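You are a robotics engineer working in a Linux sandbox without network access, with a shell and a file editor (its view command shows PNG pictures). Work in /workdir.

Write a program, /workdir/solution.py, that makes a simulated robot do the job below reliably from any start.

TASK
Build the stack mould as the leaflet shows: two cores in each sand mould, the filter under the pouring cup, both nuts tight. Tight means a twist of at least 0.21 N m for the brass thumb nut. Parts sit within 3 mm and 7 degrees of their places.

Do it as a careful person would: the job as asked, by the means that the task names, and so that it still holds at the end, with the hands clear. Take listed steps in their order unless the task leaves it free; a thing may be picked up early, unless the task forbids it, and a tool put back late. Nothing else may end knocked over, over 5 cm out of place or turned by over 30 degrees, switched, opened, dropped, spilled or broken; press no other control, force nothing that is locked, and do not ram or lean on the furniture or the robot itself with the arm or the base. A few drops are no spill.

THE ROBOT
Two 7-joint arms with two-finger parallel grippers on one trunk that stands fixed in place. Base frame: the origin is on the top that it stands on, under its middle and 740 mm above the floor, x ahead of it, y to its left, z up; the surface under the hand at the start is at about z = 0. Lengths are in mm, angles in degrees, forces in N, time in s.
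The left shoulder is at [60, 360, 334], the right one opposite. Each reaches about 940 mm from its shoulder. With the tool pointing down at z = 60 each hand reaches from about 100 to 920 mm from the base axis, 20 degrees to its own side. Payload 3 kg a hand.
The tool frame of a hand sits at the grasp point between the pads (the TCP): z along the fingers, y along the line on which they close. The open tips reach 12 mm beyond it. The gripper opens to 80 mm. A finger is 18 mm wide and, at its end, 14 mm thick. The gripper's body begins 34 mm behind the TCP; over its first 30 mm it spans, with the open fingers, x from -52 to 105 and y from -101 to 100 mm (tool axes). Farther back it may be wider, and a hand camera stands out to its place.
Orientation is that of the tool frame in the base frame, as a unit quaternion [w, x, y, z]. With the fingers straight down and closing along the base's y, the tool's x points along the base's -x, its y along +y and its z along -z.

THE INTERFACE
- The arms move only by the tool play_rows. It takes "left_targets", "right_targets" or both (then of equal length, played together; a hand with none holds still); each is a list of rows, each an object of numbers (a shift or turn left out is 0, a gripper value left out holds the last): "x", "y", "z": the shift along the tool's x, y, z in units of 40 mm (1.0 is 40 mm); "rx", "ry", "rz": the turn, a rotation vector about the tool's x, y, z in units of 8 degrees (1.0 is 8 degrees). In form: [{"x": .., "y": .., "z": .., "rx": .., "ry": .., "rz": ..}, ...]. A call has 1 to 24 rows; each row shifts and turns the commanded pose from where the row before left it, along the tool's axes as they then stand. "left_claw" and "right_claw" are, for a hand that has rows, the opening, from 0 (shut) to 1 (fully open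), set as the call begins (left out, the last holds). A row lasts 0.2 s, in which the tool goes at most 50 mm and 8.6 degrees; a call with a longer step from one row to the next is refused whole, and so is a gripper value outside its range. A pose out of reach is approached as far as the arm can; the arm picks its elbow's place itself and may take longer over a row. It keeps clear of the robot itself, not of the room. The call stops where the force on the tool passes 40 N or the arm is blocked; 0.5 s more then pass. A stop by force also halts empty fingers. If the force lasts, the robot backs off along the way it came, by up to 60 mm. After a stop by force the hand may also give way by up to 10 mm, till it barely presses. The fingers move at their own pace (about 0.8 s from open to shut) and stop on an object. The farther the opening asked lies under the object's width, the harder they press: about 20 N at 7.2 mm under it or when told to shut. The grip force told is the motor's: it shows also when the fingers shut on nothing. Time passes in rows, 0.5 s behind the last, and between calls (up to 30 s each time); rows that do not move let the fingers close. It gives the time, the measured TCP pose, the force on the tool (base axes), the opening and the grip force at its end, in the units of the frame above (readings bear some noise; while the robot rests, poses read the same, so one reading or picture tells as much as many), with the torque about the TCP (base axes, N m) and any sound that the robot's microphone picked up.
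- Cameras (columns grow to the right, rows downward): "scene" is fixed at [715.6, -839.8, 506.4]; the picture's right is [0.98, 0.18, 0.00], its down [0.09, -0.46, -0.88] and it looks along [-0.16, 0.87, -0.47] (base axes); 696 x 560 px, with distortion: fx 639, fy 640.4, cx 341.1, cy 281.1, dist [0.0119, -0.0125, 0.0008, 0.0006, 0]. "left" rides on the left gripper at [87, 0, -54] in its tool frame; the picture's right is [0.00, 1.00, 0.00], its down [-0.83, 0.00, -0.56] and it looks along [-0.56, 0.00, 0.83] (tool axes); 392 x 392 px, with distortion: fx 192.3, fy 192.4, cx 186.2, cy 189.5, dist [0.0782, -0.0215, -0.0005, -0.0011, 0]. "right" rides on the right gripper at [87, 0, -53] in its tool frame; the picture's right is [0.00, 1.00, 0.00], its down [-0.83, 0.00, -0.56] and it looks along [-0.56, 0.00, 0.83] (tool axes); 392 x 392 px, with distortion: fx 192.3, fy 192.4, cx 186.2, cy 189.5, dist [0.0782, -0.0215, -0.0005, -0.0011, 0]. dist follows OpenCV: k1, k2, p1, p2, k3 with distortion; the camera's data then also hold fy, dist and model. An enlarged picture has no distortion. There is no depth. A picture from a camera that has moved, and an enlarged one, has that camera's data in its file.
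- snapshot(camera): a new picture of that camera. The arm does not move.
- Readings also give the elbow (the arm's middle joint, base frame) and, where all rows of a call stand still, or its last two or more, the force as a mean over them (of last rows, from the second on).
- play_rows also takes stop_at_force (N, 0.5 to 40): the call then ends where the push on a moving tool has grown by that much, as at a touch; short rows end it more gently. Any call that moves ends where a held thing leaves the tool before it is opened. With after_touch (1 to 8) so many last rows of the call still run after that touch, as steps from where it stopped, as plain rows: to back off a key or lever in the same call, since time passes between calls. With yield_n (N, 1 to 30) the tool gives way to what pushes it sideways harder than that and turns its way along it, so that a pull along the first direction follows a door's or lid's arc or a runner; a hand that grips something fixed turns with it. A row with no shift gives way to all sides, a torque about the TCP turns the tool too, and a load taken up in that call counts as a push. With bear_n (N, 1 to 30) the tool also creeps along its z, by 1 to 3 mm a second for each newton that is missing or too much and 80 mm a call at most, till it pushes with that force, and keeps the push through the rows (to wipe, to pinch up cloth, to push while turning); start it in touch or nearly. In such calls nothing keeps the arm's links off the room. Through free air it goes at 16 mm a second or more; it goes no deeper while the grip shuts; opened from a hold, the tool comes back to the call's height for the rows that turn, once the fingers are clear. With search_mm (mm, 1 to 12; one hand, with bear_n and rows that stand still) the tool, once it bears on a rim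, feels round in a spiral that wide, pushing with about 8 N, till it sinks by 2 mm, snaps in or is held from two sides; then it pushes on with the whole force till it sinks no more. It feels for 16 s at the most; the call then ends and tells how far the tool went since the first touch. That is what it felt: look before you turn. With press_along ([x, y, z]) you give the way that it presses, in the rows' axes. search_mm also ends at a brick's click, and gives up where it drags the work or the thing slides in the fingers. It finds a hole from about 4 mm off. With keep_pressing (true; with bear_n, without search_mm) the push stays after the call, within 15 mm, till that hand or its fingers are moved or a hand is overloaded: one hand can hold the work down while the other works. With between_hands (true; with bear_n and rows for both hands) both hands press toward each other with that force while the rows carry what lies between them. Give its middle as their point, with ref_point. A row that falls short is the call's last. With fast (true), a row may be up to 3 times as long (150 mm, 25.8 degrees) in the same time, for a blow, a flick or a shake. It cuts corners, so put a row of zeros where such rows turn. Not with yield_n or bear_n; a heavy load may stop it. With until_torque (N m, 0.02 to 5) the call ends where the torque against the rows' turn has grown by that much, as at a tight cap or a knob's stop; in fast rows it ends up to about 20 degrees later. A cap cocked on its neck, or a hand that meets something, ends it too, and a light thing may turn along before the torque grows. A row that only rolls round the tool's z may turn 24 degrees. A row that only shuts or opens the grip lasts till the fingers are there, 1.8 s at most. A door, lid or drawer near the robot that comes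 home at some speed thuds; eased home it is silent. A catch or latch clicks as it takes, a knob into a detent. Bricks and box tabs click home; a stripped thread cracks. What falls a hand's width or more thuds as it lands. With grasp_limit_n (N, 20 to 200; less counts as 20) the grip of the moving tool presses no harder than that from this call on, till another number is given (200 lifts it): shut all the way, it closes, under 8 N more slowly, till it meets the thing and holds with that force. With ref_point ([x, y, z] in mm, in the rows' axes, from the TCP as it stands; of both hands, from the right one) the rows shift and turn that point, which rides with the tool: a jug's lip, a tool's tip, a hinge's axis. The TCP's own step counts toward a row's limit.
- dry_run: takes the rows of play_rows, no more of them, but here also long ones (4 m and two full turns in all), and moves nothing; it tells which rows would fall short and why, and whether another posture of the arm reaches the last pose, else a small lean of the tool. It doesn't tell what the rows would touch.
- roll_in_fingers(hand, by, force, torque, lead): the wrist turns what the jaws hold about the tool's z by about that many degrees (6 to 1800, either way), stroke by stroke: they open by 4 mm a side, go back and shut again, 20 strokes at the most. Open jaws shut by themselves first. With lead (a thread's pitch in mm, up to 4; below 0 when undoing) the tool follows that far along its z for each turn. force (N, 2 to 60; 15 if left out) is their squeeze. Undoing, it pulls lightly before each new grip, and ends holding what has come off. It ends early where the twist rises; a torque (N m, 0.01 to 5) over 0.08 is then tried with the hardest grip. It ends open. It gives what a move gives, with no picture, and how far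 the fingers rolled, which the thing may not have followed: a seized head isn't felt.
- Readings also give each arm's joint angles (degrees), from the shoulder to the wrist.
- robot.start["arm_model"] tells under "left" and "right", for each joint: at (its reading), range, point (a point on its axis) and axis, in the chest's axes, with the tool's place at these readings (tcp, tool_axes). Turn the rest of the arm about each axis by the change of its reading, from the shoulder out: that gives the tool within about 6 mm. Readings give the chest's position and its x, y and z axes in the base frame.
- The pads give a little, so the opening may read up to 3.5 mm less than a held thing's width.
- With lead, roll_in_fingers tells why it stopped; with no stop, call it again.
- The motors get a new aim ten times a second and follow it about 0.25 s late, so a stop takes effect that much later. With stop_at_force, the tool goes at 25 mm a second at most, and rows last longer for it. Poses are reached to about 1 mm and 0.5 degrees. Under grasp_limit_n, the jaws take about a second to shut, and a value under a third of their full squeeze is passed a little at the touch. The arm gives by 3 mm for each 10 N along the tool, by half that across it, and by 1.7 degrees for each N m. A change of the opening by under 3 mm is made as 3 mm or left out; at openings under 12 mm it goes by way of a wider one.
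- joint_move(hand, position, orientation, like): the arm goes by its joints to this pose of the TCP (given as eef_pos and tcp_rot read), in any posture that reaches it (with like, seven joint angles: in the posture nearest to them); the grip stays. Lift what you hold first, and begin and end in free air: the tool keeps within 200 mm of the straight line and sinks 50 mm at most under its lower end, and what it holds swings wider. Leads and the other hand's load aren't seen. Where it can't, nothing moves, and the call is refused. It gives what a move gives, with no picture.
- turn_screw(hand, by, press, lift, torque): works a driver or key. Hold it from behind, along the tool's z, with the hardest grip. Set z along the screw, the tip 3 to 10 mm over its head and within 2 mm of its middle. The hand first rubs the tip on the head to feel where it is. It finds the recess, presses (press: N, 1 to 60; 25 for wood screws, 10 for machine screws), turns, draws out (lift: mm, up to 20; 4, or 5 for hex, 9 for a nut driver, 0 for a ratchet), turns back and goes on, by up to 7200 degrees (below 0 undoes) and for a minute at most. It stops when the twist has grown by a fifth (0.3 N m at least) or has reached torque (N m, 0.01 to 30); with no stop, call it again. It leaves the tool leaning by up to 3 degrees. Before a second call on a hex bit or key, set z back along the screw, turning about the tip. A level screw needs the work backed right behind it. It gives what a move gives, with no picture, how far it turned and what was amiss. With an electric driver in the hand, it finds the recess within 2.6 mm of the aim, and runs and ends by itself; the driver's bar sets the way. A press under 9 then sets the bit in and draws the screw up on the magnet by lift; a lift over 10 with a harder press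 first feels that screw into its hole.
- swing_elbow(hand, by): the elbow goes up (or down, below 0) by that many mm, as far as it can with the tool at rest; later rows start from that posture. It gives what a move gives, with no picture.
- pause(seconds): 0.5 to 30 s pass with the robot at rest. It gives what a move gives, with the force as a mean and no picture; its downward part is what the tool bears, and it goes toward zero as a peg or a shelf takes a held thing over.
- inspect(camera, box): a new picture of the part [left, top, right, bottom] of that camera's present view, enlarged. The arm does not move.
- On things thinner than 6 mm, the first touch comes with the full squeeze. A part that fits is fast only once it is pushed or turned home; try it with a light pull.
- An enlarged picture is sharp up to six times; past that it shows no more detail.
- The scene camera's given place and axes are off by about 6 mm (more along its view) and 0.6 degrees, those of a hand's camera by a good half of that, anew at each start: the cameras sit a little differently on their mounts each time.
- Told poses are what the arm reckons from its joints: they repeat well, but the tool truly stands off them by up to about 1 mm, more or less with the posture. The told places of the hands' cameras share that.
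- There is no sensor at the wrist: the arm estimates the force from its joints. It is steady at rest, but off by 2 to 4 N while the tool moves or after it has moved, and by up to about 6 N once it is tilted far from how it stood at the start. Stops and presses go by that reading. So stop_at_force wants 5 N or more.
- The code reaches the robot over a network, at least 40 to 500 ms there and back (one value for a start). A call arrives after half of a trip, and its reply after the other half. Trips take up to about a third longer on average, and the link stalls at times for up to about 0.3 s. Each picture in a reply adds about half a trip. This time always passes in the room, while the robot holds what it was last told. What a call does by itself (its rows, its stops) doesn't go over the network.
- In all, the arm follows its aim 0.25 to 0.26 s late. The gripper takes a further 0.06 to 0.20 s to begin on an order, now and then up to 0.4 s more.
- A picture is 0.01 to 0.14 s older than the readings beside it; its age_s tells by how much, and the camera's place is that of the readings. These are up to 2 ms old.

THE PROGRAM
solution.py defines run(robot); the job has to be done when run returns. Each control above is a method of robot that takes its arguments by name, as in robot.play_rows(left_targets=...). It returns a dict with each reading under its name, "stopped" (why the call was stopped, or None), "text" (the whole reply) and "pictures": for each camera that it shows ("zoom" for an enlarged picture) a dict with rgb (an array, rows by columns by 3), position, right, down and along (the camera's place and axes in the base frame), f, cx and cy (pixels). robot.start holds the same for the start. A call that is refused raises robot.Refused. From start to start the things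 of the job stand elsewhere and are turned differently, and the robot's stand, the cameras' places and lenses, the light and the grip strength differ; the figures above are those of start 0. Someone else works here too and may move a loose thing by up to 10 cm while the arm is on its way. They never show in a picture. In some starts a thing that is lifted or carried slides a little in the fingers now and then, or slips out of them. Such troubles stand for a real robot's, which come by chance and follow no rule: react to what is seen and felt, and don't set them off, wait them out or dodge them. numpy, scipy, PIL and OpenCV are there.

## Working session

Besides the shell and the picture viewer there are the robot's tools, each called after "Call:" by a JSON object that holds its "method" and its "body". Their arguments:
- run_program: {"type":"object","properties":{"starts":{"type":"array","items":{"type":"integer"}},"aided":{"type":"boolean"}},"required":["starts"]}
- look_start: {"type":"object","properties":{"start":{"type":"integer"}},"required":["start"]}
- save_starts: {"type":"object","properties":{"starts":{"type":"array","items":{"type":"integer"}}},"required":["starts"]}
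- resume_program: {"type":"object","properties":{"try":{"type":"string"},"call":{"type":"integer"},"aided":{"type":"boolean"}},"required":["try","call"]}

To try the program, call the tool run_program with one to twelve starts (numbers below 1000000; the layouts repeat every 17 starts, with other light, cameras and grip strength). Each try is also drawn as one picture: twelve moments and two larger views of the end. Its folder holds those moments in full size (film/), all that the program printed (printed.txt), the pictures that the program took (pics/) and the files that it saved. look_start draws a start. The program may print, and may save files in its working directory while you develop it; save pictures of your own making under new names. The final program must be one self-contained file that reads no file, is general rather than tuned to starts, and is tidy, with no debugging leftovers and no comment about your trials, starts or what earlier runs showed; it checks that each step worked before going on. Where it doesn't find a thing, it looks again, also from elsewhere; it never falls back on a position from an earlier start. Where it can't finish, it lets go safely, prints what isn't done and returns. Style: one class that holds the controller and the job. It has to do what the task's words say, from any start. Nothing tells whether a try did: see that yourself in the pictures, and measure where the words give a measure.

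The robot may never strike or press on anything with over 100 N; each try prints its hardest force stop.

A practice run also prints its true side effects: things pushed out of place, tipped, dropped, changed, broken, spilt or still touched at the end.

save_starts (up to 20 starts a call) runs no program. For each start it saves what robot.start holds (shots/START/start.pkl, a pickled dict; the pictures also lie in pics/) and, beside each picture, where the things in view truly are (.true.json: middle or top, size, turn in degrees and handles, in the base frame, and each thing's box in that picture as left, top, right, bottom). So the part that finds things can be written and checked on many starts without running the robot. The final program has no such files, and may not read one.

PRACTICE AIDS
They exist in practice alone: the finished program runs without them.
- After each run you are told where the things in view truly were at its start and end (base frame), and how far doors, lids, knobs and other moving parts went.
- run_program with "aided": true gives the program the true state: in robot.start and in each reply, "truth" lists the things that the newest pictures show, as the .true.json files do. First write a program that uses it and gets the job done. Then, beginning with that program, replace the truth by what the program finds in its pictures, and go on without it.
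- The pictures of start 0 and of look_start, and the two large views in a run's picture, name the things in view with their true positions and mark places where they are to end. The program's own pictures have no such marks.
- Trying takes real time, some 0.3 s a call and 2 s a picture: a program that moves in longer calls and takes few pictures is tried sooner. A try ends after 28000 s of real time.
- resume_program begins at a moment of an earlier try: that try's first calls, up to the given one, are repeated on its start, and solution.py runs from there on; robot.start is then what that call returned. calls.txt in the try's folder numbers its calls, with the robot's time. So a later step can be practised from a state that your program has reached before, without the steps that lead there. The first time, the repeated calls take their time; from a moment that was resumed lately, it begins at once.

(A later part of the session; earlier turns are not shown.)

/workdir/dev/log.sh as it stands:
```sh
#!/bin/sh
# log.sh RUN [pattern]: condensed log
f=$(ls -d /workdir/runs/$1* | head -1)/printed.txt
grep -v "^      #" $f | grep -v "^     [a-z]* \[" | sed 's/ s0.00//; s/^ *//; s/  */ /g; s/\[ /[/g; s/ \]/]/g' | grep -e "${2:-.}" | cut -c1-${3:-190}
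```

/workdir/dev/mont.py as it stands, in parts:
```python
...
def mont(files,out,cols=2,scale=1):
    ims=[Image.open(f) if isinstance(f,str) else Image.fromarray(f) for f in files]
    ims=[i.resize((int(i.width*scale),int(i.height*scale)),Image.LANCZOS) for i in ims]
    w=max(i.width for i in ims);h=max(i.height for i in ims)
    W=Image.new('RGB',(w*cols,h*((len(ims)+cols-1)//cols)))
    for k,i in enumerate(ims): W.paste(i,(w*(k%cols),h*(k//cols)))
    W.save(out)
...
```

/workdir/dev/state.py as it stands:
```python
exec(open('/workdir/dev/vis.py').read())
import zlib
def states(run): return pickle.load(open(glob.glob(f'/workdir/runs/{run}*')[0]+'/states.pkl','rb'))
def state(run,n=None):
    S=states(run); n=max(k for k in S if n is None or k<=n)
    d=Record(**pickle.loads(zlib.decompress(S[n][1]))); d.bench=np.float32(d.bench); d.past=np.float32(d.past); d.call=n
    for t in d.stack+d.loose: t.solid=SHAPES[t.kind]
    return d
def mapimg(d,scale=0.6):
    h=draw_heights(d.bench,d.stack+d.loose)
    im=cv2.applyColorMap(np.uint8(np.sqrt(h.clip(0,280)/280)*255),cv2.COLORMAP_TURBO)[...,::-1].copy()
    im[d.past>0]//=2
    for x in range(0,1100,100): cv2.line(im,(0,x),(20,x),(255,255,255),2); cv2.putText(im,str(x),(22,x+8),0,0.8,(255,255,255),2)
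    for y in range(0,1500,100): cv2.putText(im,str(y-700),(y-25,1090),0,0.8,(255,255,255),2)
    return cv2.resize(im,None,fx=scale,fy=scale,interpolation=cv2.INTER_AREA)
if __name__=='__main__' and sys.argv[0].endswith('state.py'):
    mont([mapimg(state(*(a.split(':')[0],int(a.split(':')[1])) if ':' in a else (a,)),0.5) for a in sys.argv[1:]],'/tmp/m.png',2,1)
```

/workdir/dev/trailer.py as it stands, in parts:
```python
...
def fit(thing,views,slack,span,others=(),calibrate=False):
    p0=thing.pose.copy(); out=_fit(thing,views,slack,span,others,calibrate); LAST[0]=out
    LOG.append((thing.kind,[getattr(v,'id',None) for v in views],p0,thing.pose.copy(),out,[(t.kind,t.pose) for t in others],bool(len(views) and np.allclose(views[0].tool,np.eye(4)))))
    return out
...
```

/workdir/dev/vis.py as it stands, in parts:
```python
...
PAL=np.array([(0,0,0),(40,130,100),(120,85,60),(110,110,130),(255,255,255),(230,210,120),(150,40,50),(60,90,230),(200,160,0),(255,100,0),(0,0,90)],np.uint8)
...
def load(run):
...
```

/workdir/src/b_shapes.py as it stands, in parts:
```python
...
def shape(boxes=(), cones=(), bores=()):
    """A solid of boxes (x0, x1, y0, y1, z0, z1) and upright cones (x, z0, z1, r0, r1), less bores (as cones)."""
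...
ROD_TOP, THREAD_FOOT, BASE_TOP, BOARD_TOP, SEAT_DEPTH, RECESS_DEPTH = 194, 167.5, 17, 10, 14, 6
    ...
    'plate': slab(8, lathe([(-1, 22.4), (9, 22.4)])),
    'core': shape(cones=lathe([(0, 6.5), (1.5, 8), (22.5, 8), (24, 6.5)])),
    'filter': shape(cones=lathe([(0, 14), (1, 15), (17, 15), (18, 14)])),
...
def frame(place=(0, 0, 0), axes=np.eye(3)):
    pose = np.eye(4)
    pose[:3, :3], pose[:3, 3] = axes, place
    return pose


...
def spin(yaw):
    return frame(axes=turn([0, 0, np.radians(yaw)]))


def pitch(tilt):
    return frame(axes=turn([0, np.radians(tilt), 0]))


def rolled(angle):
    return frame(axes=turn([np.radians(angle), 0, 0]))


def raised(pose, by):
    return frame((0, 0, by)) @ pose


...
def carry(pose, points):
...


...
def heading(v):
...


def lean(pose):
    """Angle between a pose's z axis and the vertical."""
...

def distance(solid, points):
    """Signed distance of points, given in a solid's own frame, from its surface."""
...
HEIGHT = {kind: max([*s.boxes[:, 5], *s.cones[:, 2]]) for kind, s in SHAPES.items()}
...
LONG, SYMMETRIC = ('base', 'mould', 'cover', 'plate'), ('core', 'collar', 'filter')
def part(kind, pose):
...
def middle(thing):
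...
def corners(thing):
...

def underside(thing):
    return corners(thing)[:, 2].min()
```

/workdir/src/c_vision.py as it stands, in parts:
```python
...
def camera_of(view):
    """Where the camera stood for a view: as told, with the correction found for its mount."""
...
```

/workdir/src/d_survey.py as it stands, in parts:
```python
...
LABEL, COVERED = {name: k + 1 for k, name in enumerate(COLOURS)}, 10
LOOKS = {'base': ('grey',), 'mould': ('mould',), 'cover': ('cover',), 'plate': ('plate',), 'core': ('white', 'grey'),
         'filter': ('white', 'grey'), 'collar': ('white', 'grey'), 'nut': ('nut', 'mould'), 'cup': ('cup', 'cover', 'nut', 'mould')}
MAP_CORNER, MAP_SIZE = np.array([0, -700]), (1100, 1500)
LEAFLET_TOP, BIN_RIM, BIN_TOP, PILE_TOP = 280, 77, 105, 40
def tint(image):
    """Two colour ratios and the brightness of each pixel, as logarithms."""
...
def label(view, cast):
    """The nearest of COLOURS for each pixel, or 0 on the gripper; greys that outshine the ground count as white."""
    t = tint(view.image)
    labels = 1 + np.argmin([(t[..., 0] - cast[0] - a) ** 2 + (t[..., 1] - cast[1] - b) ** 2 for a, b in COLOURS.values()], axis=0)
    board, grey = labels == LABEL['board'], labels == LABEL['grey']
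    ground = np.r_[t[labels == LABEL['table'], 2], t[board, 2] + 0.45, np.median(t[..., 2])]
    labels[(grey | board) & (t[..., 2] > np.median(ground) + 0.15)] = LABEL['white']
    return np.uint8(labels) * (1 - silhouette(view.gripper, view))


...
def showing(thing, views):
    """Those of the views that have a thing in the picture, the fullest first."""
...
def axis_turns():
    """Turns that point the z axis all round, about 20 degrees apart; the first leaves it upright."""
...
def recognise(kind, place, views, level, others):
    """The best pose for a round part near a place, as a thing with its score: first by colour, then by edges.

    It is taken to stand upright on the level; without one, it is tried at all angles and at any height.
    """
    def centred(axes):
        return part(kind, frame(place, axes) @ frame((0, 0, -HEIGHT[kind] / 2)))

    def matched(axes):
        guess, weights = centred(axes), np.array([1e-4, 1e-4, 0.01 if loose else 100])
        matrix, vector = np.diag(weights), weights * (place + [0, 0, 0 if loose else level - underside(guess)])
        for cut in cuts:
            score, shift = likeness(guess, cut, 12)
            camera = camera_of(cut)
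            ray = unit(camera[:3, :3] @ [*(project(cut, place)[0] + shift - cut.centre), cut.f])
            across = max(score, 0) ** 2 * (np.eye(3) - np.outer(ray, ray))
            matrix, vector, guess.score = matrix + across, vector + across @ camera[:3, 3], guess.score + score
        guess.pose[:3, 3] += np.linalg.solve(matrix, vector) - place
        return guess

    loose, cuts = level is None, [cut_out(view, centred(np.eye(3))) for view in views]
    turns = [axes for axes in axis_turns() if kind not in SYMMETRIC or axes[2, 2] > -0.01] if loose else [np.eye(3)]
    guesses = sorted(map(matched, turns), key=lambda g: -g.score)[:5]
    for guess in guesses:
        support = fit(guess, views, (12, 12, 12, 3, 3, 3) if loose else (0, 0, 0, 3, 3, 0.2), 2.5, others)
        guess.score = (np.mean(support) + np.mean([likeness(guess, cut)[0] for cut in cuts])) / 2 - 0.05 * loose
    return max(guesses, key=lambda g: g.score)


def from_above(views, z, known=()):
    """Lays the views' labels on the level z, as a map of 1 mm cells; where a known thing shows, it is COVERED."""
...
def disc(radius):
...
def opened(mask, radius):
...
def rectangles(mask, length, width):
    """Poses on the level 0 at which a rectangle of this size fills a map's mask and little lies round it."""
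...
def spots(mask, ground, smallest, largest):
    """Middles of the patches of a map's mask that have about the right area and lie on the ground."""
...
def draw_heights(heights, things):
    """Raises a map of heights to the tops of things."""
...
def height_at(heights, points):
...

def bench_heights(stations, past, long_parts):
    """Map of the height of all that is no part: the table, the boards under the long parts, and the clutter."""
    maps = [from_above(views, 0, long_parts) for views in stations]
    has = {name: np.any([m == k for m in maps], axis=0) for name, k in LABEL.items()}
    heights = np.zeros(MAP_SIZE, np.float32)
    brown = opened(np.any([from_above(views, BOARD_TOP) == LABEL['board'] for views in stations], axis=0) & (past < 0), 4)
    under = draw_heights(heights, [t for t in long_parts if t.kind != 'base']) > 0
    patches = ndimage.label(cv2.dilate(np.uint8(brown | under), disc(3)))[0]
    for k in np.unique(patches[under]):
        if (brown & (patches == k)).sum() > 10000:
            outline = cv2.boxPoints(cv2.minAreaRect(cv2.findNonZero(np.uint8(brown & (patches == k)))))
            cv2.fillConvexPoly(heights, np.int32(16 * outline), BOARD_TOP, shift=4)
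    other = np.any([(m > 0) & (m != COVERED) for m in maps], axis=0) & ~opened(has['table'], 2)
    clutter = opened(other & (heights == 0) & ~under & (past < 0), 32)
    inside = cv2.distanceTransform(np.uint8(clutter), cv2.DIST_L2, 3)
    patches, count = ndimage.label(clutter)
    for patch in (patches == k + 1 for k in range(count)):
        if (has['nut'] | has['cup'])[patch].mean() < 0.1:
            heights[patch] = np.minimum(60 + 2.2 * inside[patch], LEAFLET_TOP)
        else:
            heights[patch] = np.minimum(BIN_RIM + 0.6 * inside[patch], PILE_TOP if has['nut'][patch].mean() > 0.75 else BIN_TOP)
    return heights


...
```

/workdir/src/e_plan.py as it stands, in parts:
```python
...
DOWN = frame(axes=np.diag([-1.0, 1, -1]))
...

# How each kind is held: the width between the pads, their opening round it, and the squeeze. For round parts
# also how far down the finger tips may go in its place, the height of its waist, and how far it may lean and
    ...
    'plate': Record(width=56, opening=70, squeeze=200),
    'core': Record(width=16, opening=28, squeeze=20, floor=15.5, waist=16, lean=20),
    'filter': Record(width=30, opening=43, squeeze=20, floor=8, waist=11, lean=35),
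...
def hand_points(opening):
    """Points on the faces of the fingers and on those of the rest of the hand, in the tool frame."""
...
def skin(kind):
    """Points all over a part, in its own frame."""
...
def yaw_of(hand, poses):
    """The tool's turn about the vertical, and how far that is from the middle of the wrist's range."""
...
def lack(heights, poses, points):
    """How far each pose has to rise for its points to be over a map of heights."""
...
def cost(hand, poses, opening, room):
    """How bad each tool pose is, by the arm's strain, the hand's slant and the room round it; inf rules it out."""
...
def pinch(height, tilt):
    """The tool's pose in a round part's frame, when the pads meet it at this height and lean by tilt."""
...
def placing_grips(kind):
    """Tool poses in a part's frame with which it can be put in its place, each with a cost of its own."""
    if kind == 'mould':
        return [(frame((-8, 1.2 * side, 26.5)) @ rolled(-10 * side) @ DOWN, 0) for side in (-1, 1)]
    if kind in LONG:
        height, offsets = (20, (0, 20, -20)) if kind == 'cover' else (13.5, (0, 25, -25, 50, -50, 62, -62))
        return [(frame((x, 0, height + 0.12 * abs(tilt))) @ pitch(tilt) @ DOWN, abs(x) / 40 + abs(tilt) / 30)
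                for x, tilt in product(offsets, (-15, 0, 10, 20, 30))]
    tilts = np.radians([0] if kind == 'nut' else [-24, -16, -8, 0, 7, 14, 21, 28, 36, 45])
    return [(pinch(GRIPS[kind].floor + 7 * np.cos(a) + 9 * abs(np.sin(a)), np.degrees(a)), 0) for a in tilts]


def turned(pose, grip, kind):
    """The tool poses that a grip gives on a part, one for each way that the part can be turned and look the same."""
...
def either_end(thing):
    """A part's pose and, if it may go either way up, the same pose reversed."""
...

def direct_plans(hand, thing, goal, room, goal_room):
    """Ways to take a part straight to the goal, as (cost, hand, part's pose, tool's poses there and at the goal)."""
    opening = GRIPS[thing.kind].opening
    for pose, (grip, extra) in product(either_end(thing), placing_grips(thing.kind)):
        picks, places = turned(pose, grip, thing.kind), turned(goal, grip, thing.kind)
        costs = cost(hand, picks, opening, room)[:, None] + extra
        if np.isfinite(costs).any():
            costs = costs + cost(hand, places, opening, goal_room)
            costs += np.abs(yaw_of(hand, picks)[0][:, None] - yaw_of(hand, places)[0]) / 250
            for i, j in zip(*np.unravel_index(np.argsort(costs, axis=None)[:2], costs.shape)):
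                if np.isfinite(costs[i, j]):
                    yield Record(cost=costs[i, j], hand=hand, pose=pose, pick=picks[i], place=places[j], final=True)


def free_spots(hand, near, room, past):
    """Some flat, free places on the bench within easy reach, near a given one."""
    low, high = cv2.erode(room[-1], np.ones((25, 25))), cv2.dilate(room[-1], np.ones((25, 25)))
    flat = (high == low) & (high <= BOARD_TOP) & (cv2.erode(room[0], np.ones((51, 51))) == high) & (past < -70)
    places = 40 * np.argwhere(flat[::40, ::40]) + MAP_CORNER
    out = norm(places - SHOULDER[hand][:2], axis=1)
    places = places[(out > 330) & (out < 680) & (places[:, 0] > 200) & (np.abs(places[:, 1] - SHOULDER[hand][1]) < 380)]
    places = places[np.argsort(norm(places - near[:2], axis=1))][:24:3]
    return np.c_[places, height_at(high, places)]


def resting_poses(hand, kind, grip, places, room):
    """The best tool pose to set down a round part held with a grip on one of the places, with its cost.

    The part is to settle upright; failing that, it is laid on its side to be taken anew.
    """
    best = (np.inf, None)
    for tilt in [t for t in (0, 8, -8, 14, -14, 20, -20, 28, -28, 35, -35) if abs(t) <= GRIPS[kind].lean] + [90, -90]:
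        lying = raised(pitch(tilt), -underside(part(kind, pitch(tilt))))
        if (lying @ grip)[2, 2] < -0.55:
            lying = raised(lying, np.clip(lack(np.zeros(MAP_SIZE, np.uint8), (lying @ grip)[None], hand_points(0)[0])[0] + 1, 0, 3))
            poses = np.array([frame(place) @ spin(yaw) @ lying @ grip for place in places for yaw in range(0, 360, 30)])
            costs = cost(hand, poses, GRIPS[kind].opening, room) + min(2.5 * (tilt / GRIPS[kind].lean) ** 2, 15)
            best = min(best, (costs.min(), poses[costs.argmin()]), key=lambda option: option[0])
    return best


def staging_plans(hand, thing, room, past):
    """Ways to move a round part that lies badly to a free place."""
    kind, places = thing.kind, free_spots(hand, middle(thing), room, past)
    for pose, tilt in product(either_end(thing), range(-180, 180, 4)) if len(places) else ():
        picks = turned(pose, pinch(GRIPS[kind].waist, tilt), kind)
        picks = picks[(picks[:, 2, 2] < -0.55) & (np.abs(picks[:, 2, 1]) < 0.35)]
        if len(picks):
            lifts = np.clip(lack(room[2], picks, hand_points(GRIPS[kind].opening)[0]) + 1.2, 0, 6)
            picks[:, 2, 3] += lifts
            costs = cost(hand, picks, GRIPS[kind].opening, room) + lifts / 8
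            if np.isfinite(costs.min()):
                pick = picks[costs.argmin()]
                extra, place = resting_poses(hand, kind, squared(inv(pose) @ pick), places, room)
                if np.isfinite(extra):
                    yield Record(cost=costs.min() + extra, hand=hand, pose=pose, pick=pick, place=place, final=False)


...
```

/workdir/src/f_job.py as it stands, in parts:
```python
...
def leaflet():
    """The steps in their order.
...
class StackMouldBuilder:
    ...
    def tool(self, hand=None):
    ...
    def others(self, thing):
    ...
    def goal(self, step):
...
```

View /tmp/m.png

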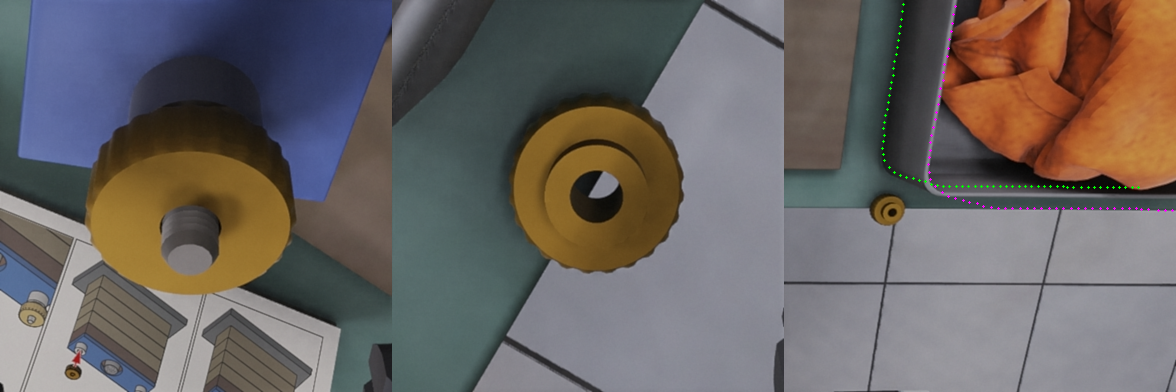

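```bash
cd /workdir; for r in 030_start38 030_start40 030_start41; do echo == $r; grep -n -B3 -A3 "play: the .* is not in the fingers" runs/$r/printed.txt | grep "#\|play" | sed 's/^[0-9]*[-:] *//; s/  */ /g; s/ q\[[^]]*\] sag[-0-9]*//; s/ M\[[^]]*\]//; s/ e\[[^]]*\]//' | cut -c1-110; done; grep -h "Trying" runs/030_start4[01]/printed.txt | cut -c1-100
```

```text
== 030_start38
#260 t505 l n6 [456.2 279.8 36.1] r0.2 F[ 1. -1. 1.] w67.8 g0.1 
#261 t507 l n1 [455.7 279.9 36.1] r0.4 F[-3. -0. 1.] w57.8 g32.9 
#262 t508 l n3 [455.5 279.8 52.5] r0.1 F[ 0. -0. -4.] w57.8 g32.8 
!play: the mould is not in the fingers
#392 t736 r n4 [ 638.9 -202.4 39.5] r0.3 F[-2. 2. 2.] w27.7 g0.1 
#393 t738 r n1 [ 638.9 -202.4 39.5] r0.0 F[-2. 2. 2.] w14.8 g16.9 
#394 t740 r n3 [ 639.1 -202. 55.4] r0.0 F[-1. 1. 0.] w14.8 g19.5 
!play: the core is not in the fingers
#801 t1619 l n6 [637.3 512.9 25.1] r0.4 F[-2. 3. 1.] w42.9 g0.1 
#802 t1620 l n1 [637.1 512.9 25.3] r0.2 F[-1. 3. 1.] w27.4 g15.3 
#803 t1622 l n2 [637.2 512.6 41.2] r0.1 F[-1. -0. -3.] w27.4 g20.1 
!play: the nut is not in the fingers
#805 t1625 l n1 [610.2 500.6 104.9] r0.2 F[-0. 0. 1.] w42.4 g0.0 
== 030_start40
#909 t1645 l n4 [593.2 385.1 24.4] r0.4 F[-1. -0. -0.] w33.5 g0.1 
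#910 t1646 l n1 [593.1 385.2 24.2] r0.0 F[-1. -1. -0.] w21.1 g15.3 
#911 t1648 l n3 [593. 384.9 39.7] r0.0 F[-1. -1. 0.] w21.1 g17.8 
!play: the collar is not in the fingers
== 030_start41
#127 t203 r n10 [462.7 65.7 116.2] r0.2 F[-0. 4. -5.] w56.8 g17.8 stopped in row 3 (right hand): TOUCH 
#128 t206 r n51 [462.6 65.5 109. ] r0.2 F[ 1. 6. -6.] w56.8 g17.9 stopped in row 8 (right hand): TOUCH 
#129 t207 r n3 [462.1 65.1 110.5] r0.3 F[ 3. 10. -8.] w56.8 g17.3 
!play: the mould is not in the fingers
#266 t425 l n6 [457.3 281.3 36.3] r0.3 F[2. 0. 2.] w68.1 g0.0 
#267 t427 l n1 [457.3 281.3 36.4] r0.1 F[2. 1. 1.] w58.0 g20.0 
#268 t428 l n3 [457. 281.5 53.3] r0.0 F[ 1. -0. -1.] w58.2 g0.1 
!play: the mould is not in the fingers
#638 t984 r n4 [ 603.5 -222.2 39.2] r0.1 F[ 0. -1. -0.] w27.6 g0.1 
#639 t985 r n1 [ 603.5 -222.2 39.3] r0.5 F[ 0. 0. -0.] w14.7 g19.6 
#640 t986 r n3 [ 603.1 -222.4 54.9] r0.0 F[-1. 1. -2.] w14.7 g20.0 
!play: the core is not in the fingers
Trying again: stopped in row 24 (right hand): the force on the tool passed its limit at 54 N (the re
Trying again: the mould has turned too far in the fingers
Trying again: the core is not where it was
Trying again: the core is not where it was
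Trying again: the core is not where it was
Trying again: the core is not where it was
Trying again: the collar is not in the fingers
Trying again: the mould is not in the fingers
Trying again: the mould is not in the fingers
Trying again: the mould has turned too far in the fingers
Trying again: the mould has turned too far in the fingers
Trying again: the core is not in the fingers
Trying again: no mould is found that can be gripped
Trying again: no mould is found that can be gripped
Trying again: no mould is found that can be gripped
Trying again: no mould is found that can be gripped
Trying again: no mould is found that can be gripped
Trying again: no mould is found that can be gripped
Trying again: no mould is found that can be gripped
Trying again: no mould is found that can be gripped
```

```bash
cd /workdir; dev/log.sh 030_start40 "confirm.*False\|study\|STEP [5-9] " 190 | sed -n 4,24p; dev/log.sh 030_start41 "study\|confirm.*False" 190 | head -8
```

```text
study v64 True filter [661.4 -91.3 5.1] yaw -24.5 lean 77.0 s0.48 -> core [661.3 -87.5 8.6] yaw -1.3 lean 89.7 s0.69 | true [662.0, -88.0, 8.0] -1.0 90
study v123 True core [662.8 -88.3 7.6] yaw -1.1 lean 90.2 s0.56 -> core [661.3 -87.5 8.5] yaw -1.0 lean 90.3 s0.70 | true [662.0, -88.0, 8.0] -1.0 90
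STEP 5 core -37 call 336 t 645 real 1130
confirm v136 False core [673.8 -268.6 22.] yaw 0.0 lean 0.0 s0.56 moved [0. 0. 0.] sup [0.67 0.06] | true [607.0, -204.0, 22.0] 176.0 0
study v139 False core [673.8 -268.6 22.] yaw 0.0 lean 0.0 s0.56 -> collar [672.3 -271.3 22.6] yaw -68.8 lean 86.2 s0.10 
study v163 False collar [30.2 -64.3 19.9] yaw -7.3 lean 80.0 s0.56 -> collar [30.2 -64.3 19.9] yaw -7.3 lean 80.0 s0.56 
study v163 False collar [34.3 -86.4 20.1] yaw -5.2 lean 97.4 s0.52 -> collar [34.3 -86.4 20.1] yaw -5.2 lean 97.4 s0.52 
study v166 True filter [661.8 -91.6 5.] yaw 48.8 lean 76.3 s0.49 -> core [661.3 -87.7 8.5] yaw -1.0 lean 90.0 s0.69 | true [662.0, -88.0, 8.0] -1.0 90
STEP 5 core -37 call 423 t 755 real 1268
confirm v168 False core [606.7 -204.4 22.] yaw 0.0 lean 0.0 s0.65 moved [0. 0. 0.] sup [0.7 0.65] | true [607.0, -204.0, 22.0] 176.0 0
study v171 False core [606.7 -204.4 22.] yaw 0.0 lean 0.0 s0.65 -> core [606.8 -204.3 22.] yaw -0.0 lean 0.0 s0.40 | true [607.0, -204.0, 22.0] 176.0 0
study v198 True core [662.9 -88.1 7.7] yaw -0.7 lean 89.3 s0.54 -> core [661.3 -87.6 8.4] yaw -1.1 lean 90.2 s0.63 | true [662.0, -88.0, 8.0] -1.0 90
STEP 5 core -37 call 479 t 864 real 1393
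confirm v200 False core [606.4 -204.6 22.] yaw 0.0 lean 0.0 s0.69 moved [0. 0. 0.] sup [0.72 0.66] | true [607.0, -204.0, 22.0] 176.0 0
study v203 False core [606.4 -204.6 22.] yaw 0.0 lean 0.0 s0.69 -> core [606.8 -204.4 21.9] yaw -0.0 lean 0.0 s0.39 | true [607.0, -204.0, 22.0] 176.0 0
study v230 True nut [670.3 424.5 19.8] yaw 4.5 lean 4.0 s0.65 -> nut [669.2 424.8 18.1] yaw -8.5 lean 0.4 s0.76 
study v233 True core [662.9 -88.1 7.8] yaw -0.7 lean 88.9 s0.57 -> core [661.2 -87.6 8.7] yaw -1.0 lean 89.7 s0.66 | true [662.0, -88.0, 8.0] -1.0 90
study v236 True nut [649.3 364.6 19.] yaw -9.1 lean 3.8 s0.56 -> nut [648.4 364.9 17.9] yaw -3.7 lean 0.5 s0.76 
STEP 5 core -37 call 554 t 1007 real 1549
confirm v238 False core [606.1 -204.6 22.] yaw 0.0 lean 0.0 s0.58 moved [0. 0. 0.] sup [0.67 0.63] | true [607.0, -204.0, 22.0] 176.0 0
study v241 False core [606.1 -204.6 22.] yaw 0.0 lean 0.0 s0.58 -> core [606.6 -204.4 22.] yaw -0.0 lean 0.0 s0.34 | true [607.0, -204.0, 22.0] 176.0 0
study v34 False nut [649.1 475.2 20.3] yaw 10.1 lean 1.7 s0.57 -> nut [625. 472. 19.2] yaw -53.8 lean 84.8 s0.30 
study v37 True nut [649.7 415.4 19.5] yaw 2.8 lean 4.3 s0.54 -> nut [648.3 415.9 18.5] yaw -7.5 lean 1.0 s0.80 
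study v40 True cup [627. 334.4 45.3] yaw 0.9 lean 16.2 s0.49 -> cup [625.2 340.6 36.6] yaw 0.0 lean 0.0 s0.67 
study v43 True core [690.5 -114.5 19.] yaw 2.5 lean 37.5 s0.46 -> core [689. -114.5 11.9] yaw -0.0 lean 0.3 s0.58 | true [689.0, -115.0, 12.0] -147.0 0
study v78 True collar [586. 493.1 18.8] yaw -8.2 lean 18.8 s0.63 -> collar [585.4 491.6 16.4] yaw 0.0 lean 0.0 s0.76 
study v81 True nut [650.1 416.4 19.2] yaw 1.4 lean 9.3 s0.52 -> nut [648.6 415.8 18.5] yaw -7.4 lean 0.8 s0.76 
study v84 True core [690.6 -114.5 13.1] yaw 1.9 lean 7.0 s0.46 -> core [688.9 -114.6 11.9] yaw -0.3 lean 0.1 s0.54 | true [689.0, -115.0, 12.0] -147.0 0
study v88 True mould [453.6 65.7 31.] yaw -12.2 lean 0.0 -> mould [453.9 66.5 31.6] yaw -12.2 lean 0.3 s0.71 | true [453.0, 66.0, 31.0] 168.0 0
```

```bash
cd /workdir; cat > /tmp/a.py <<'E'
exec(open('/workdir/dev/state.py').read())
ims=[]
for run,ids in (('030_start40',(167,168,169,170,171,74)),('030_start41',(41,42,43,82,83,84))):
    view,L,V=load(run)
    for i in ids:
        v=view(i); ims.append(np.vstack([cv2.resize(v.rgb,(240,240)),cv2.resize(PAL[v.labels],(240,240),interpolation=0)]))
mont(ims,'/tmp/m.png',6,1)
E
python /tmp/a.py
```

```text
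(no output)
```

View /tmp/m.png

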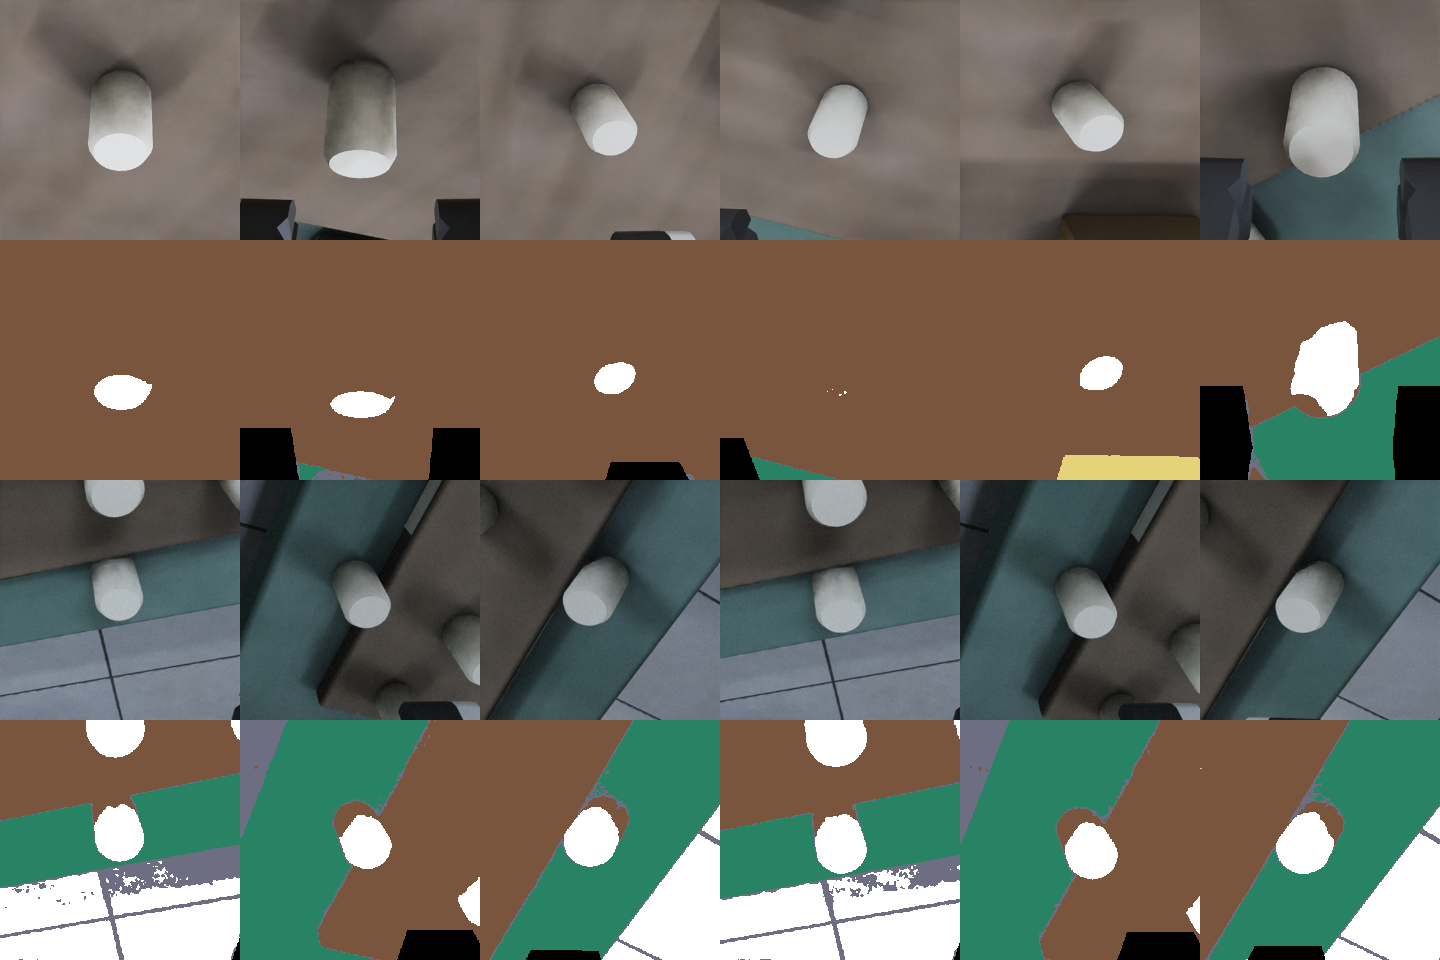

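```bash
cd /workdir; cat > /tmp/a.py <<'E'
exec(open('/workdir/dev/state.py').read())
ims=[]
for run,ids in (('030_start40',(167,168,169,170,171,74)),('030_start41',(41,42,43,82,83,84))):
    view,L,V=load(run)
    for i in ids:
        v=view(i); t=tint(v.image); b=v.labels==LABEL['board']; d=t-np.median(t[b],axis=0)
        g=lambda a:np.dstack([np.uint8(np.clip(a,0,255))]*3)
        ims.append(np.vstack([cv2.resize(g(128-d[...,0]*1500),(200,200)),cv2.resize(g(128+d[...,2]*250),(200,200))]))
mont(ims,'/tmp/m.png',6,1)
E
python /tmp/a.py
```

```text
(no output)
```

View /tmp/m.png

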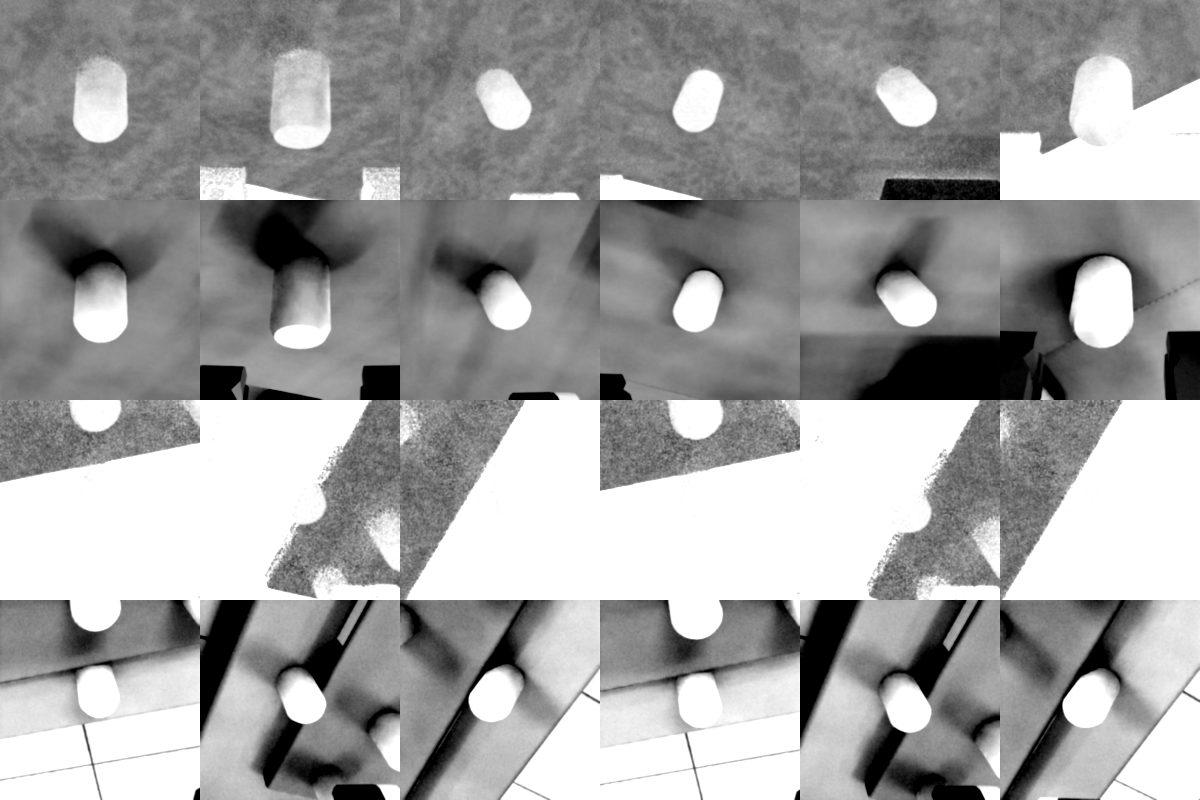

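```bash
cd /workdir; cat > /tmp/a.py <<'E'
exec(open('/workdir/dev/state.py').read())
view,L,V=load('030_start40'); ims=[]
pl=part('plate',frame((465.9,408.2,20)))
for i in range(len(V)-1,270,-1):
    v=view(i)
    if v.hand=='left' and v.tool[2,3]>400 and showing(pl,[v]) and len(ims)<3:
        cells=np.array([[0,0.25,465.9-110],[0.25,0,408.2-60],[0,0,20],[0,0,1]]); lens=np.array([[v.f,0,v.centre[0]],[0,v.f,v.centre[1]],[0,0,1]])
        im=cv2.warpPerspective(v.rgb,lens@inv(camera_of(v))[:3]@cells,(480,880),flags=cv2.INTER_CUBIC|cv2.WARP_INVERSE_MAP)
        cv2.rectangle(im,(128,80),(352,800),(0,0,255),1); ims.append(np.uint8(np.clip(im*1.5,0,255)))
mont(ims,'/tmp/m.png',3,0.7)
E
python /tmp/a.py
```

```text
(no output)
```

View /tmp/m.png

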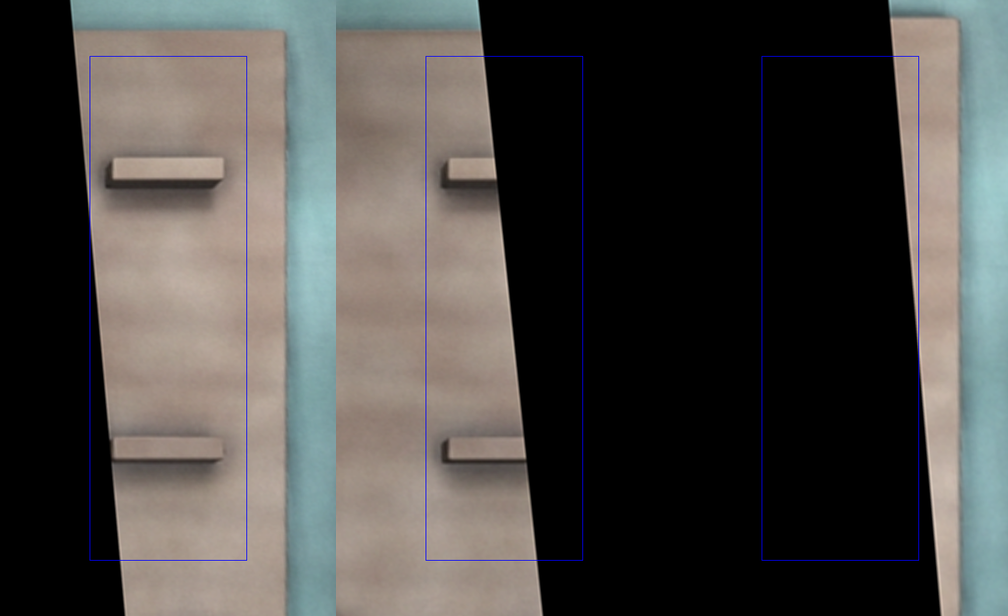

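```bash
cd /workdir; cp -r src /tmp/src_030; cp -r src dev/src_030; python - <<'E'
import re
def sub(path, old, new, count=1):
    s=open(path).read(); assert s.count(old)>=1, (path, old[:60]); assert count!=1 or s.count(old)==1,(path,old[:60],s.count(old))
    open(path,'w').write(s.replace(old,new))
def between(path, a, b, new):
    s=open(path).read(); i=s.index(a); j=s.index(b,i) if b else len(s)
    open(path,'w').write(s[:i]+new+s[j:])
B,D,E_='src/b_shapes.py','src/d_survey.py','src/e_plan.py'
sub(B,"    'core': shape(cones","    'stands': shape([(x - 4, x + 4, -20, 20, -10, 0) for x in (-50, 50)]),\n    'core': shape(cones")
sub(B,'''def underside(thing):
    return corners(thing)[:, 2].min()
''','''def underside(thing):
    return corners(thing)[:, 2].min()


def alike(kind):
    """The kinds that look like this one from afar."""
    return SYMMETRIC if kind in SYMMETRIC else (kind,)
''')
sub(D,'''    board, grey = labels == LABEL['board'], labels == LABEL['grey']
    ground''','''    board, grey = labels == LABEL['board'], labels == LABEL['grey']
    if board.any():
        labels[board & (t[..., 0] < np.median(t[board, 0]) - 0.04)] = LABEL['grey']
    ground''')
sub(D,'''    It is taken to stand upright on the level; without one,''','''    It is taken to stand on the level, on either end; without one,''')
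sub(D,'''    turns = [axes for axes in axis_turns() if kind not in SYMMETRIC or axes[2, 2] > -0.01] if loose else [np.eye(3)]
''','''    turns = [axes for axes in axis_turns() if (kind not in SYMMETRIC or axes[2, 2] > -0.01) and (loose or abs(axes[2, 2]) > 0.99)]
''')
between(D,"def bench_heights(",None,'''def footprint(things):
    return draw_heights(np.zeros(MAP_SIZE, np.float32), things) > 0


def bounding_box(mask):
    """The smallest rectangle round a map's mask, as a mask."""
    outline = cv2.boxPoints(cv2.minAreaRect(cv2.findNonZero(np.uint8(mask))))
    return cv2.fillConvexPoly(np.zeros(MAP_SIZE, np.uint8), np.int32(16 * outline), 1, shift=4) > 0


def bench_heights(stations, past, long_parts):
    """Map of the height of all that is no part: the boards under the long parts, the bin, the shirts and the leaflet."""
    maps = [from_above(views, 0, long_parts) for views in stations]
    has = {name: np.any([m == k for m in maps], axis=0) for name, k in LABEL.items()}
    heights = np.zeros(MAP_SIZE, np.float32)
    brown = opened(np.any([from_above(views, BOARD_TOP) == LABEL['board'] for views in stations], axis=0) & (past < 0), 4)
    under = footprint([t for t in long_parts if t.kind != 'base'])
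    patches = ndimage.label(cv2.dilate(np.uint8(brown | under), disc(3)))[0]
    for k in np.unique(patches[under]):
        if (brown & (patches == k)).sum() > 10000:
            heights[bounding_box(brown & (patches == k))] = BOARD_TOP
    other = np.any([(m > 0) & (m != COVERED) for m in maps], axis=0) & ~opened(has['table'], 2) & (heights == 0) & ~under & (past < 0)
    patches, count = ndimage.label(opened(other, 32))
    for patch in (patches == k + 1 for k in range(count)):
        patch |= (cv2.dilate(np.uint8(patch), disc(14)) > 0) & bounding_box(patch) & other
        inside = cv2.distanceTransform(np.uint8(patch), cv2.DIST_L2, 3)[patch]
        if (has['nut'] | has['cup'])[patch].mean() < 0.1:
            behind_foot = np.cumsum(patch[::-1], axis=0)[::-1][patch]
            heights[patch] = np.minimum(60 + 2.1 * behind_foot, LEAFLET_TOP)
        else:
            heights[patch] = np.minimum(BIN_RIM + 0.6 * inside, PILE_TOP if has['nut'][patch].mean() > 0.75 else BIN_TOP)
    return draw_heights(heights, [part('stands', t.pose) for t in long_parts if t.kind == 'plate' and t.pose[2, 3] > BOARD_TOP + 5])


def along_sight(views, place, level, z):
    """The point at height z that the views from one station show where a place on a level would be."""
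    eye = camera_of(views[0])[:3, 3]
    return eye + (np.r_[place[:2], level] - eye) * (eye[2] - z) / (eye[2] - level)


def long_sightings(views, zone, known):
    """What looks like a long part in the views from one station, as things with rough poses."""
    seen = from_above(views, 20, known)
    for kind, size, foot, top in (('base', (220, 110), 0, 15), ('mould', (180, 56), 10, 30), ('cover', (180, 56), 10, 28),
                                  ('plate', (180, 56), 20, 26)):
        for pose in rectangles((seen == LABEL[LOOKS[kind][0]]) & zone, *size):
            yield part(kind, frame((*along_sight(views, pose[:, 3], 20, top)[:2], foot), pose[:3, :3]))


def round_sightings(views, zone, known, floor):
    """What looks like a round part on a floor in the views from one station, as (the kinds it may be, its middle)."""
    seen = from_above(views, floor + 10, [t for t in known if floor == BOARD_TOP or t.kind not in LONG])
    has = {name: (seen == k) & zone for name, k in LABEL.items()}
    ground, neutral = has['table'] | has['board'] | (seen == COVERED) | (floor > BOARD_TOP), has['grey'] | has['white']
    white = cv2.morphologyEx(np.uint8(has['white']), cv2.MORPH_CLOSE, disc(4))
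    for kinds, mask, smallest, largest in ((('cup',), opened(has['cup'], 1), 700, 5000), (('nut',), opened(has['nut'], 2), 200, 1200),
                                           (SYMMETRIC, opened(white, 4), 90, 1200), (SYMMETRIC, opened(neutral, 5), 150, 1400)):
        for place in spots(mask, ground, smallest, largest):
            yield kinds, along_sight(views, place, floor + 10, floor - 3 + 0.55 * HEIGHT[kinds[0]])


def vacant(thing, others):
    """Whether a thing does not stand in the place of one of the others."""
    points = carry(thing.pose, [(x, 0, HEIGHT[thing.kind] / 2) for x in ((-60, 0, 60) if thing.kind in LONG else (0,))])
    return all(distance(Record(**{**vars(t.solid), 'bores': t.solid.bores[:0]}) if t.kind not in LONG else t.solid,
                        carry(inv(t.pose), points)).min() > 4 for t in others)


def sure(thing):
    """Whether a far view is enough to go by for a thing."""
    if thing.kind in LONG:
        return thing.score > 0.55
    return lean(thing.pose) < 0.1 and thing.score > (0.56 if thing.kind in SYMMETRIC else 0.45)


def find_long_parts(stations, zone, known):
    """The long parts, besides the known things, that the views from several stations bear out."""
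    guesses = [thing for views in stations for thing in long_sightings(views, zone, known)]
    for thing in guesses:
        seen, tip = showing(thing, sum(stations, [])), 0 if thing.kind == 'base' else 6
        fit(thing, seen, (0, 0, 5, 8, 8, 0), 9)
        thing.score = np.mean(sorted(fit(thing, seen, (tip, tip, 3, 4, 4, 0.7 * tip), 4))[-2:] or 0)
    found = []
    for thing in sorted(guesses, key=lambda t: -t.score):
        if thing.score > (0.4 if thing.kind == 'base' else 0.2) and vacant(thing, known + found):
            found.append(thing)
    return found


def locate(thing, views, others):
    """The best pose for a long part near its rough one; unless that fits well, it is tried propped up on something."""
    tries = []
    for rise, tip, roll in ((0, 0, 0), (10, 0, 0), (-10, 0, 0), (24, 0, 0), (12, 9, 0), (12, -9, 0), (10, 0, 25), (10, 0, -25)):
        tries.append(part(thing.kind, raised(thing.pose, rise) @ pitch(tip) @ rolled(roll)))
        fit(tries[-1], views, (4, 3, 10, 10, 10, 4), 13, others)
        tries[-1].score = np.mean(fit(tries[-1], views, (5, 5, 3, 3, 3, 3), 4, others))
        if tries[-1].score > 0.62:
            break
    return max(tries, key=lambda t: t.score)


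def identify(kinds, place, views, ground, others=(), enough=0.62):
    """The likeliest round part of these kinds near a place; tipped poses are tried unless a standing one scores enough."""
    levels = {0, BOARD_TOP} if place[2] < 60 else set()
    if height_at(ground, place) > BOARD_TOP or not levels:
        levels.add(height_at(ground, place))
    standing = [recognise(kind, place, views, level, others) for kind in kinds for level in levels]
    for thing in standing:
        ring = middle(thing) + [(5, 0, 0), (-5, 0, 0), (0, 5, 0), (0, -5, 0)]
        thing.score -= min(abs(height_at(ground, ring) - underside(thing)).min(), 10) / 40
    best = max(standing, key=lambda t: t.score)
    if best.score > enough:
        return best
    return max([best] + [recognise(kind, place, views, None, others) for kind in kinds], key=lambda t: t.score)


def find_round_parts(stations, zone, floor, ground, known):
    """The round parts on a floor, besides the known things, that the views from several stations bear out."""
    found, tried = [], []
    for kinds, place in [guess for views in stations for guess in round_sightings(views, zone, known, floor)]:
        guess = part(kinds[0], frame(place - (0, 0, HEIGHT[kinds[0]] / 2)))
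        if not vacant(guess, known + found) or any(norm(place - p) < 4 for p in tried):
            continue
        tried.append(place)
        seen = [view for views in stations for view in showing(guess, views)[:1]]
        if seen:
            thing = identify(kinds, place, sorted(seen, key=lambda v: norm(camera_of(v)[:3, 3] - place))[:3], ground)
            if thing.score > 0.36 and vacant(thing, known + found):
                found.append(thing)
    return found
''')
between(E_,"# How each kind is held","    'core': Record(",'''# How each kind is held: the width between the pads, their opening round it, and the squeeze. For long parts also
# where the wall of a hollow can be pinched, and how thick it is. For round parts how far down the finger tips may
# go in its place, the height of its waist, and how far it may lean and still settle upright.
GRIPS = {
    'mould': Record(width=58, opening=68, squeeze=200, hollow=37, wall=12.4),
    'cover': Record(width=56, opening=70, squeeze=200, hollow=0, wall=15.4),
    'plate': Record(width=56, opening=70, squeeze=200, hollow=0, wall=7.5),
''')
sub(E_,"[(frame((-8, 1.2 * side, 26.5)) @ rolled(-10 * side) @ DOWN, 0)","[(frame((-8, 1.8 * side, 29.5)) @ rolled(-12 * side) @ DOWN, 0)")
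between(E_,"def direct_plans(","def free_spots(",'''def shunned(poses, tried):
    """Extra cost of tool poses for being like ones that were tried in vain."""
    return sum(3 * np.exp(-norm((poses - pose)[:, :3] * (2, 2, 2, 0.04), axis=(1, 2)) ** 2) for pose in tried)


def direct_plans(hand, thing, goal, room, goal_room, tried):
    """Ways to take a part straight to the goal, each with the part's pose and the tool's poses there and at the goal."""
    hold = GRIPS[thing.kind]
    for pose, (grip, extra) in product(either_end(thing), placing_grips(thing.kind)):
        picks, places = turned(pose, grip, thing.kind), turned(goal, grip, thing.kind)
        costs = (cost(hand, picks, hold.opening, room) + shunned(picks, tried))[:, None] + extra
        if np.isfinite(costs).any():
            costs = costs + cost(hand, places, hold.opening, goal_room) + shunned(places, tried)
            costs += np.abs(yaw_of(hand, picks)[0][:, None] - yaw_of(hand, places)[0]) / 250
            for i, j in zip(*np.unravel_index(np.argsort(costs, axis=None)[:2], costs.shape)):
                if np.isfinite(costs[i, j]):
                    yield Record(cost=costs[i, j], hand=hand, pose=pose, pick=picks[i], place=places[j], final=True,
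                                 width=hold.width, opening=hold.opening)


def sliding_plans(hand, thing, room, tried):
    """Ways to draw a long part, pinched by the wall of a hollow, to where there is room to grip it."""
    kind, hold, body = thing.kind, GRIPS[thing.kind], skin(thing.kind) * np.float32((0.97, 0.9, 1))
    ways = np.array(list(product(range(-60, 61, 30), range(-60, 61, 10), [0]))) @ thing.pose[:3, :3].T * (1, 1, 0)
    blocked = np.max([lack(room[0], np.array([frame(k * way) for way in ways]) @ thing.pose, body) for k in (0.33, 0.67, 1)], axis=0)
    borne = height_at(room[0], middle(thing) + 1.3 * ways) >= height_at(room[0], middle(thing))
    ways = ways[(blocked < max(lack(room[0], thing.pose[None], body)[0], 0) + 3) & borne & (norm(ways, axis=1) > 1)]
    if not len(ways):
        return
    shifts = np.array([frame(way) for way in ways])
    later = np.min([cost(hand, shifts @ pick, hold.opening + 8, room) + extra for grip, extra in placing_grips(kind)
                    for pick in turned(thing.pose, grip, kind)], axis=0) + norm(ways, axis=1) / 30
    for x, side, tilt in product({-hold.hollow, hold.hollow}, (-1, 1), (0, 12)):
        for pick in turned(thing.pose, frame((x, side * (28 - hold.wall / 2), HEIGHT[kind] + 8)) @ pitch(tilt) @ DOWN, kind):
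            costs = cost(hand, np.r_[[pick], shifts @ pick], hold.wall + 12, room)
            costs = costs[0] + shunned(pick[None], tried) + costs[1:] + later
            if np.isfinite(costs.min()):
                yield Record(cost=costs.min(), hand=hand, pose=thing.pose, pick=pick, place=shifts[costs.argmin()] @ pick,
                             final=False, width=hold.wall, opening=hold.wall + 12)


''')
sub(E_,"def resting_poses(hand, kind, grip, places, room):","def resting_poses(hand, kind, grip, opening, places, room):")
sub(E_,"    best = (np.inf, None)\n","    best, grip = (np.inf, None), spin(90 - heading(grip[:3, int(abs(grip[2, 1]) < 0.7)])) @ grip\n")
sub(E_,"        if (lying @ grip)[2, 2] < -0.55:\n","        if (lying @ grip)[2, 2] < -0.55 and len(places):\n")
sub(E_,"costs = cost(hand, poses, GRIPS[kind].opening, room) + min(","costs = cost(hand, poses, opening, room) + min(")
between(E_,"def staging_plans(",None,'''def staging_plans(hand, thing, room, past, tried):
    """Ways to move a round part that lies badly to a free place; one on its side may also be taken by its ends."""
    kind, hold, places = thing.kind, GRIPS[thing.kind], free_spots(hand, middle(thing), room, past)
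    grips = [(pose, pinch(hold.waist, tilt), hold.width) for pose, tilt in product(either_end(thing), range(-180, 180, 4))]
    grips += [(thing.pose, frame((0, 0, HEIGHT[kind] / 2)) @ rolled(side) @ frame((x, 0, -5)), HEIGHT[kind])
              for side, x in product((-90, 90), (-5, 0, 5))]
    for pose, grip, width in grips:
        picks, opening = turned(pose, grip, kind), hold.opening - hold.width + width
        picks = picks[(picks[:, 2, 2] < -0.55) & (np.abs(picks[:, 2, 1]) < 0.35)]
        if len(picks):
            lifts = np.clip(lack(room[2], picks, hand_points(opening)[0]) + 1.2, 0, 6)
            picks[:, 2, 3] += lifts
            costs = cost(hand, picks, opening, room) + lifts / 8 + shunned(picks, tried)
            if np.isfinite(costs.min()):
                pick = picks[costs.argmin()]
                extra, place = resting_poses(hand, kind, inv(pose) @ pick, opening, places, room)
                if np.isfinite(extra):
                    yield Record(cost=costs.min() + extra, hand=hand, pose=pose, pick=pick, place=place, final=False,
                                 width=width, opening=opening)
''')
E
grep -n "squared\|sightings(" src/*.py
```

```text
src/d_survey.py:222:def long_sightings(views, zone, known):
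src/d_survey.py:231:def round_sightings(views, zone, known, floor):
src/d_survey.py:259:    guesses = [thing for views in stations for thing in long_sightings(views, zone, known)]
src/d_survey.py:301:    for kinds, place in [guess for views in stations for guess in round_sightings(views, zone, known, floor)]:
src/f_job.py:274:            poses = [pose for views in stations for kinds, pose in sightings(views, self.past < 12, [], True) if 'base' in kinds]
src/f_job.py:421:        price, place = resting_poses(self.hand, held.kind, squared(inv(held.pose)), places, self.room) if len(places) else (np.inf, None)
```

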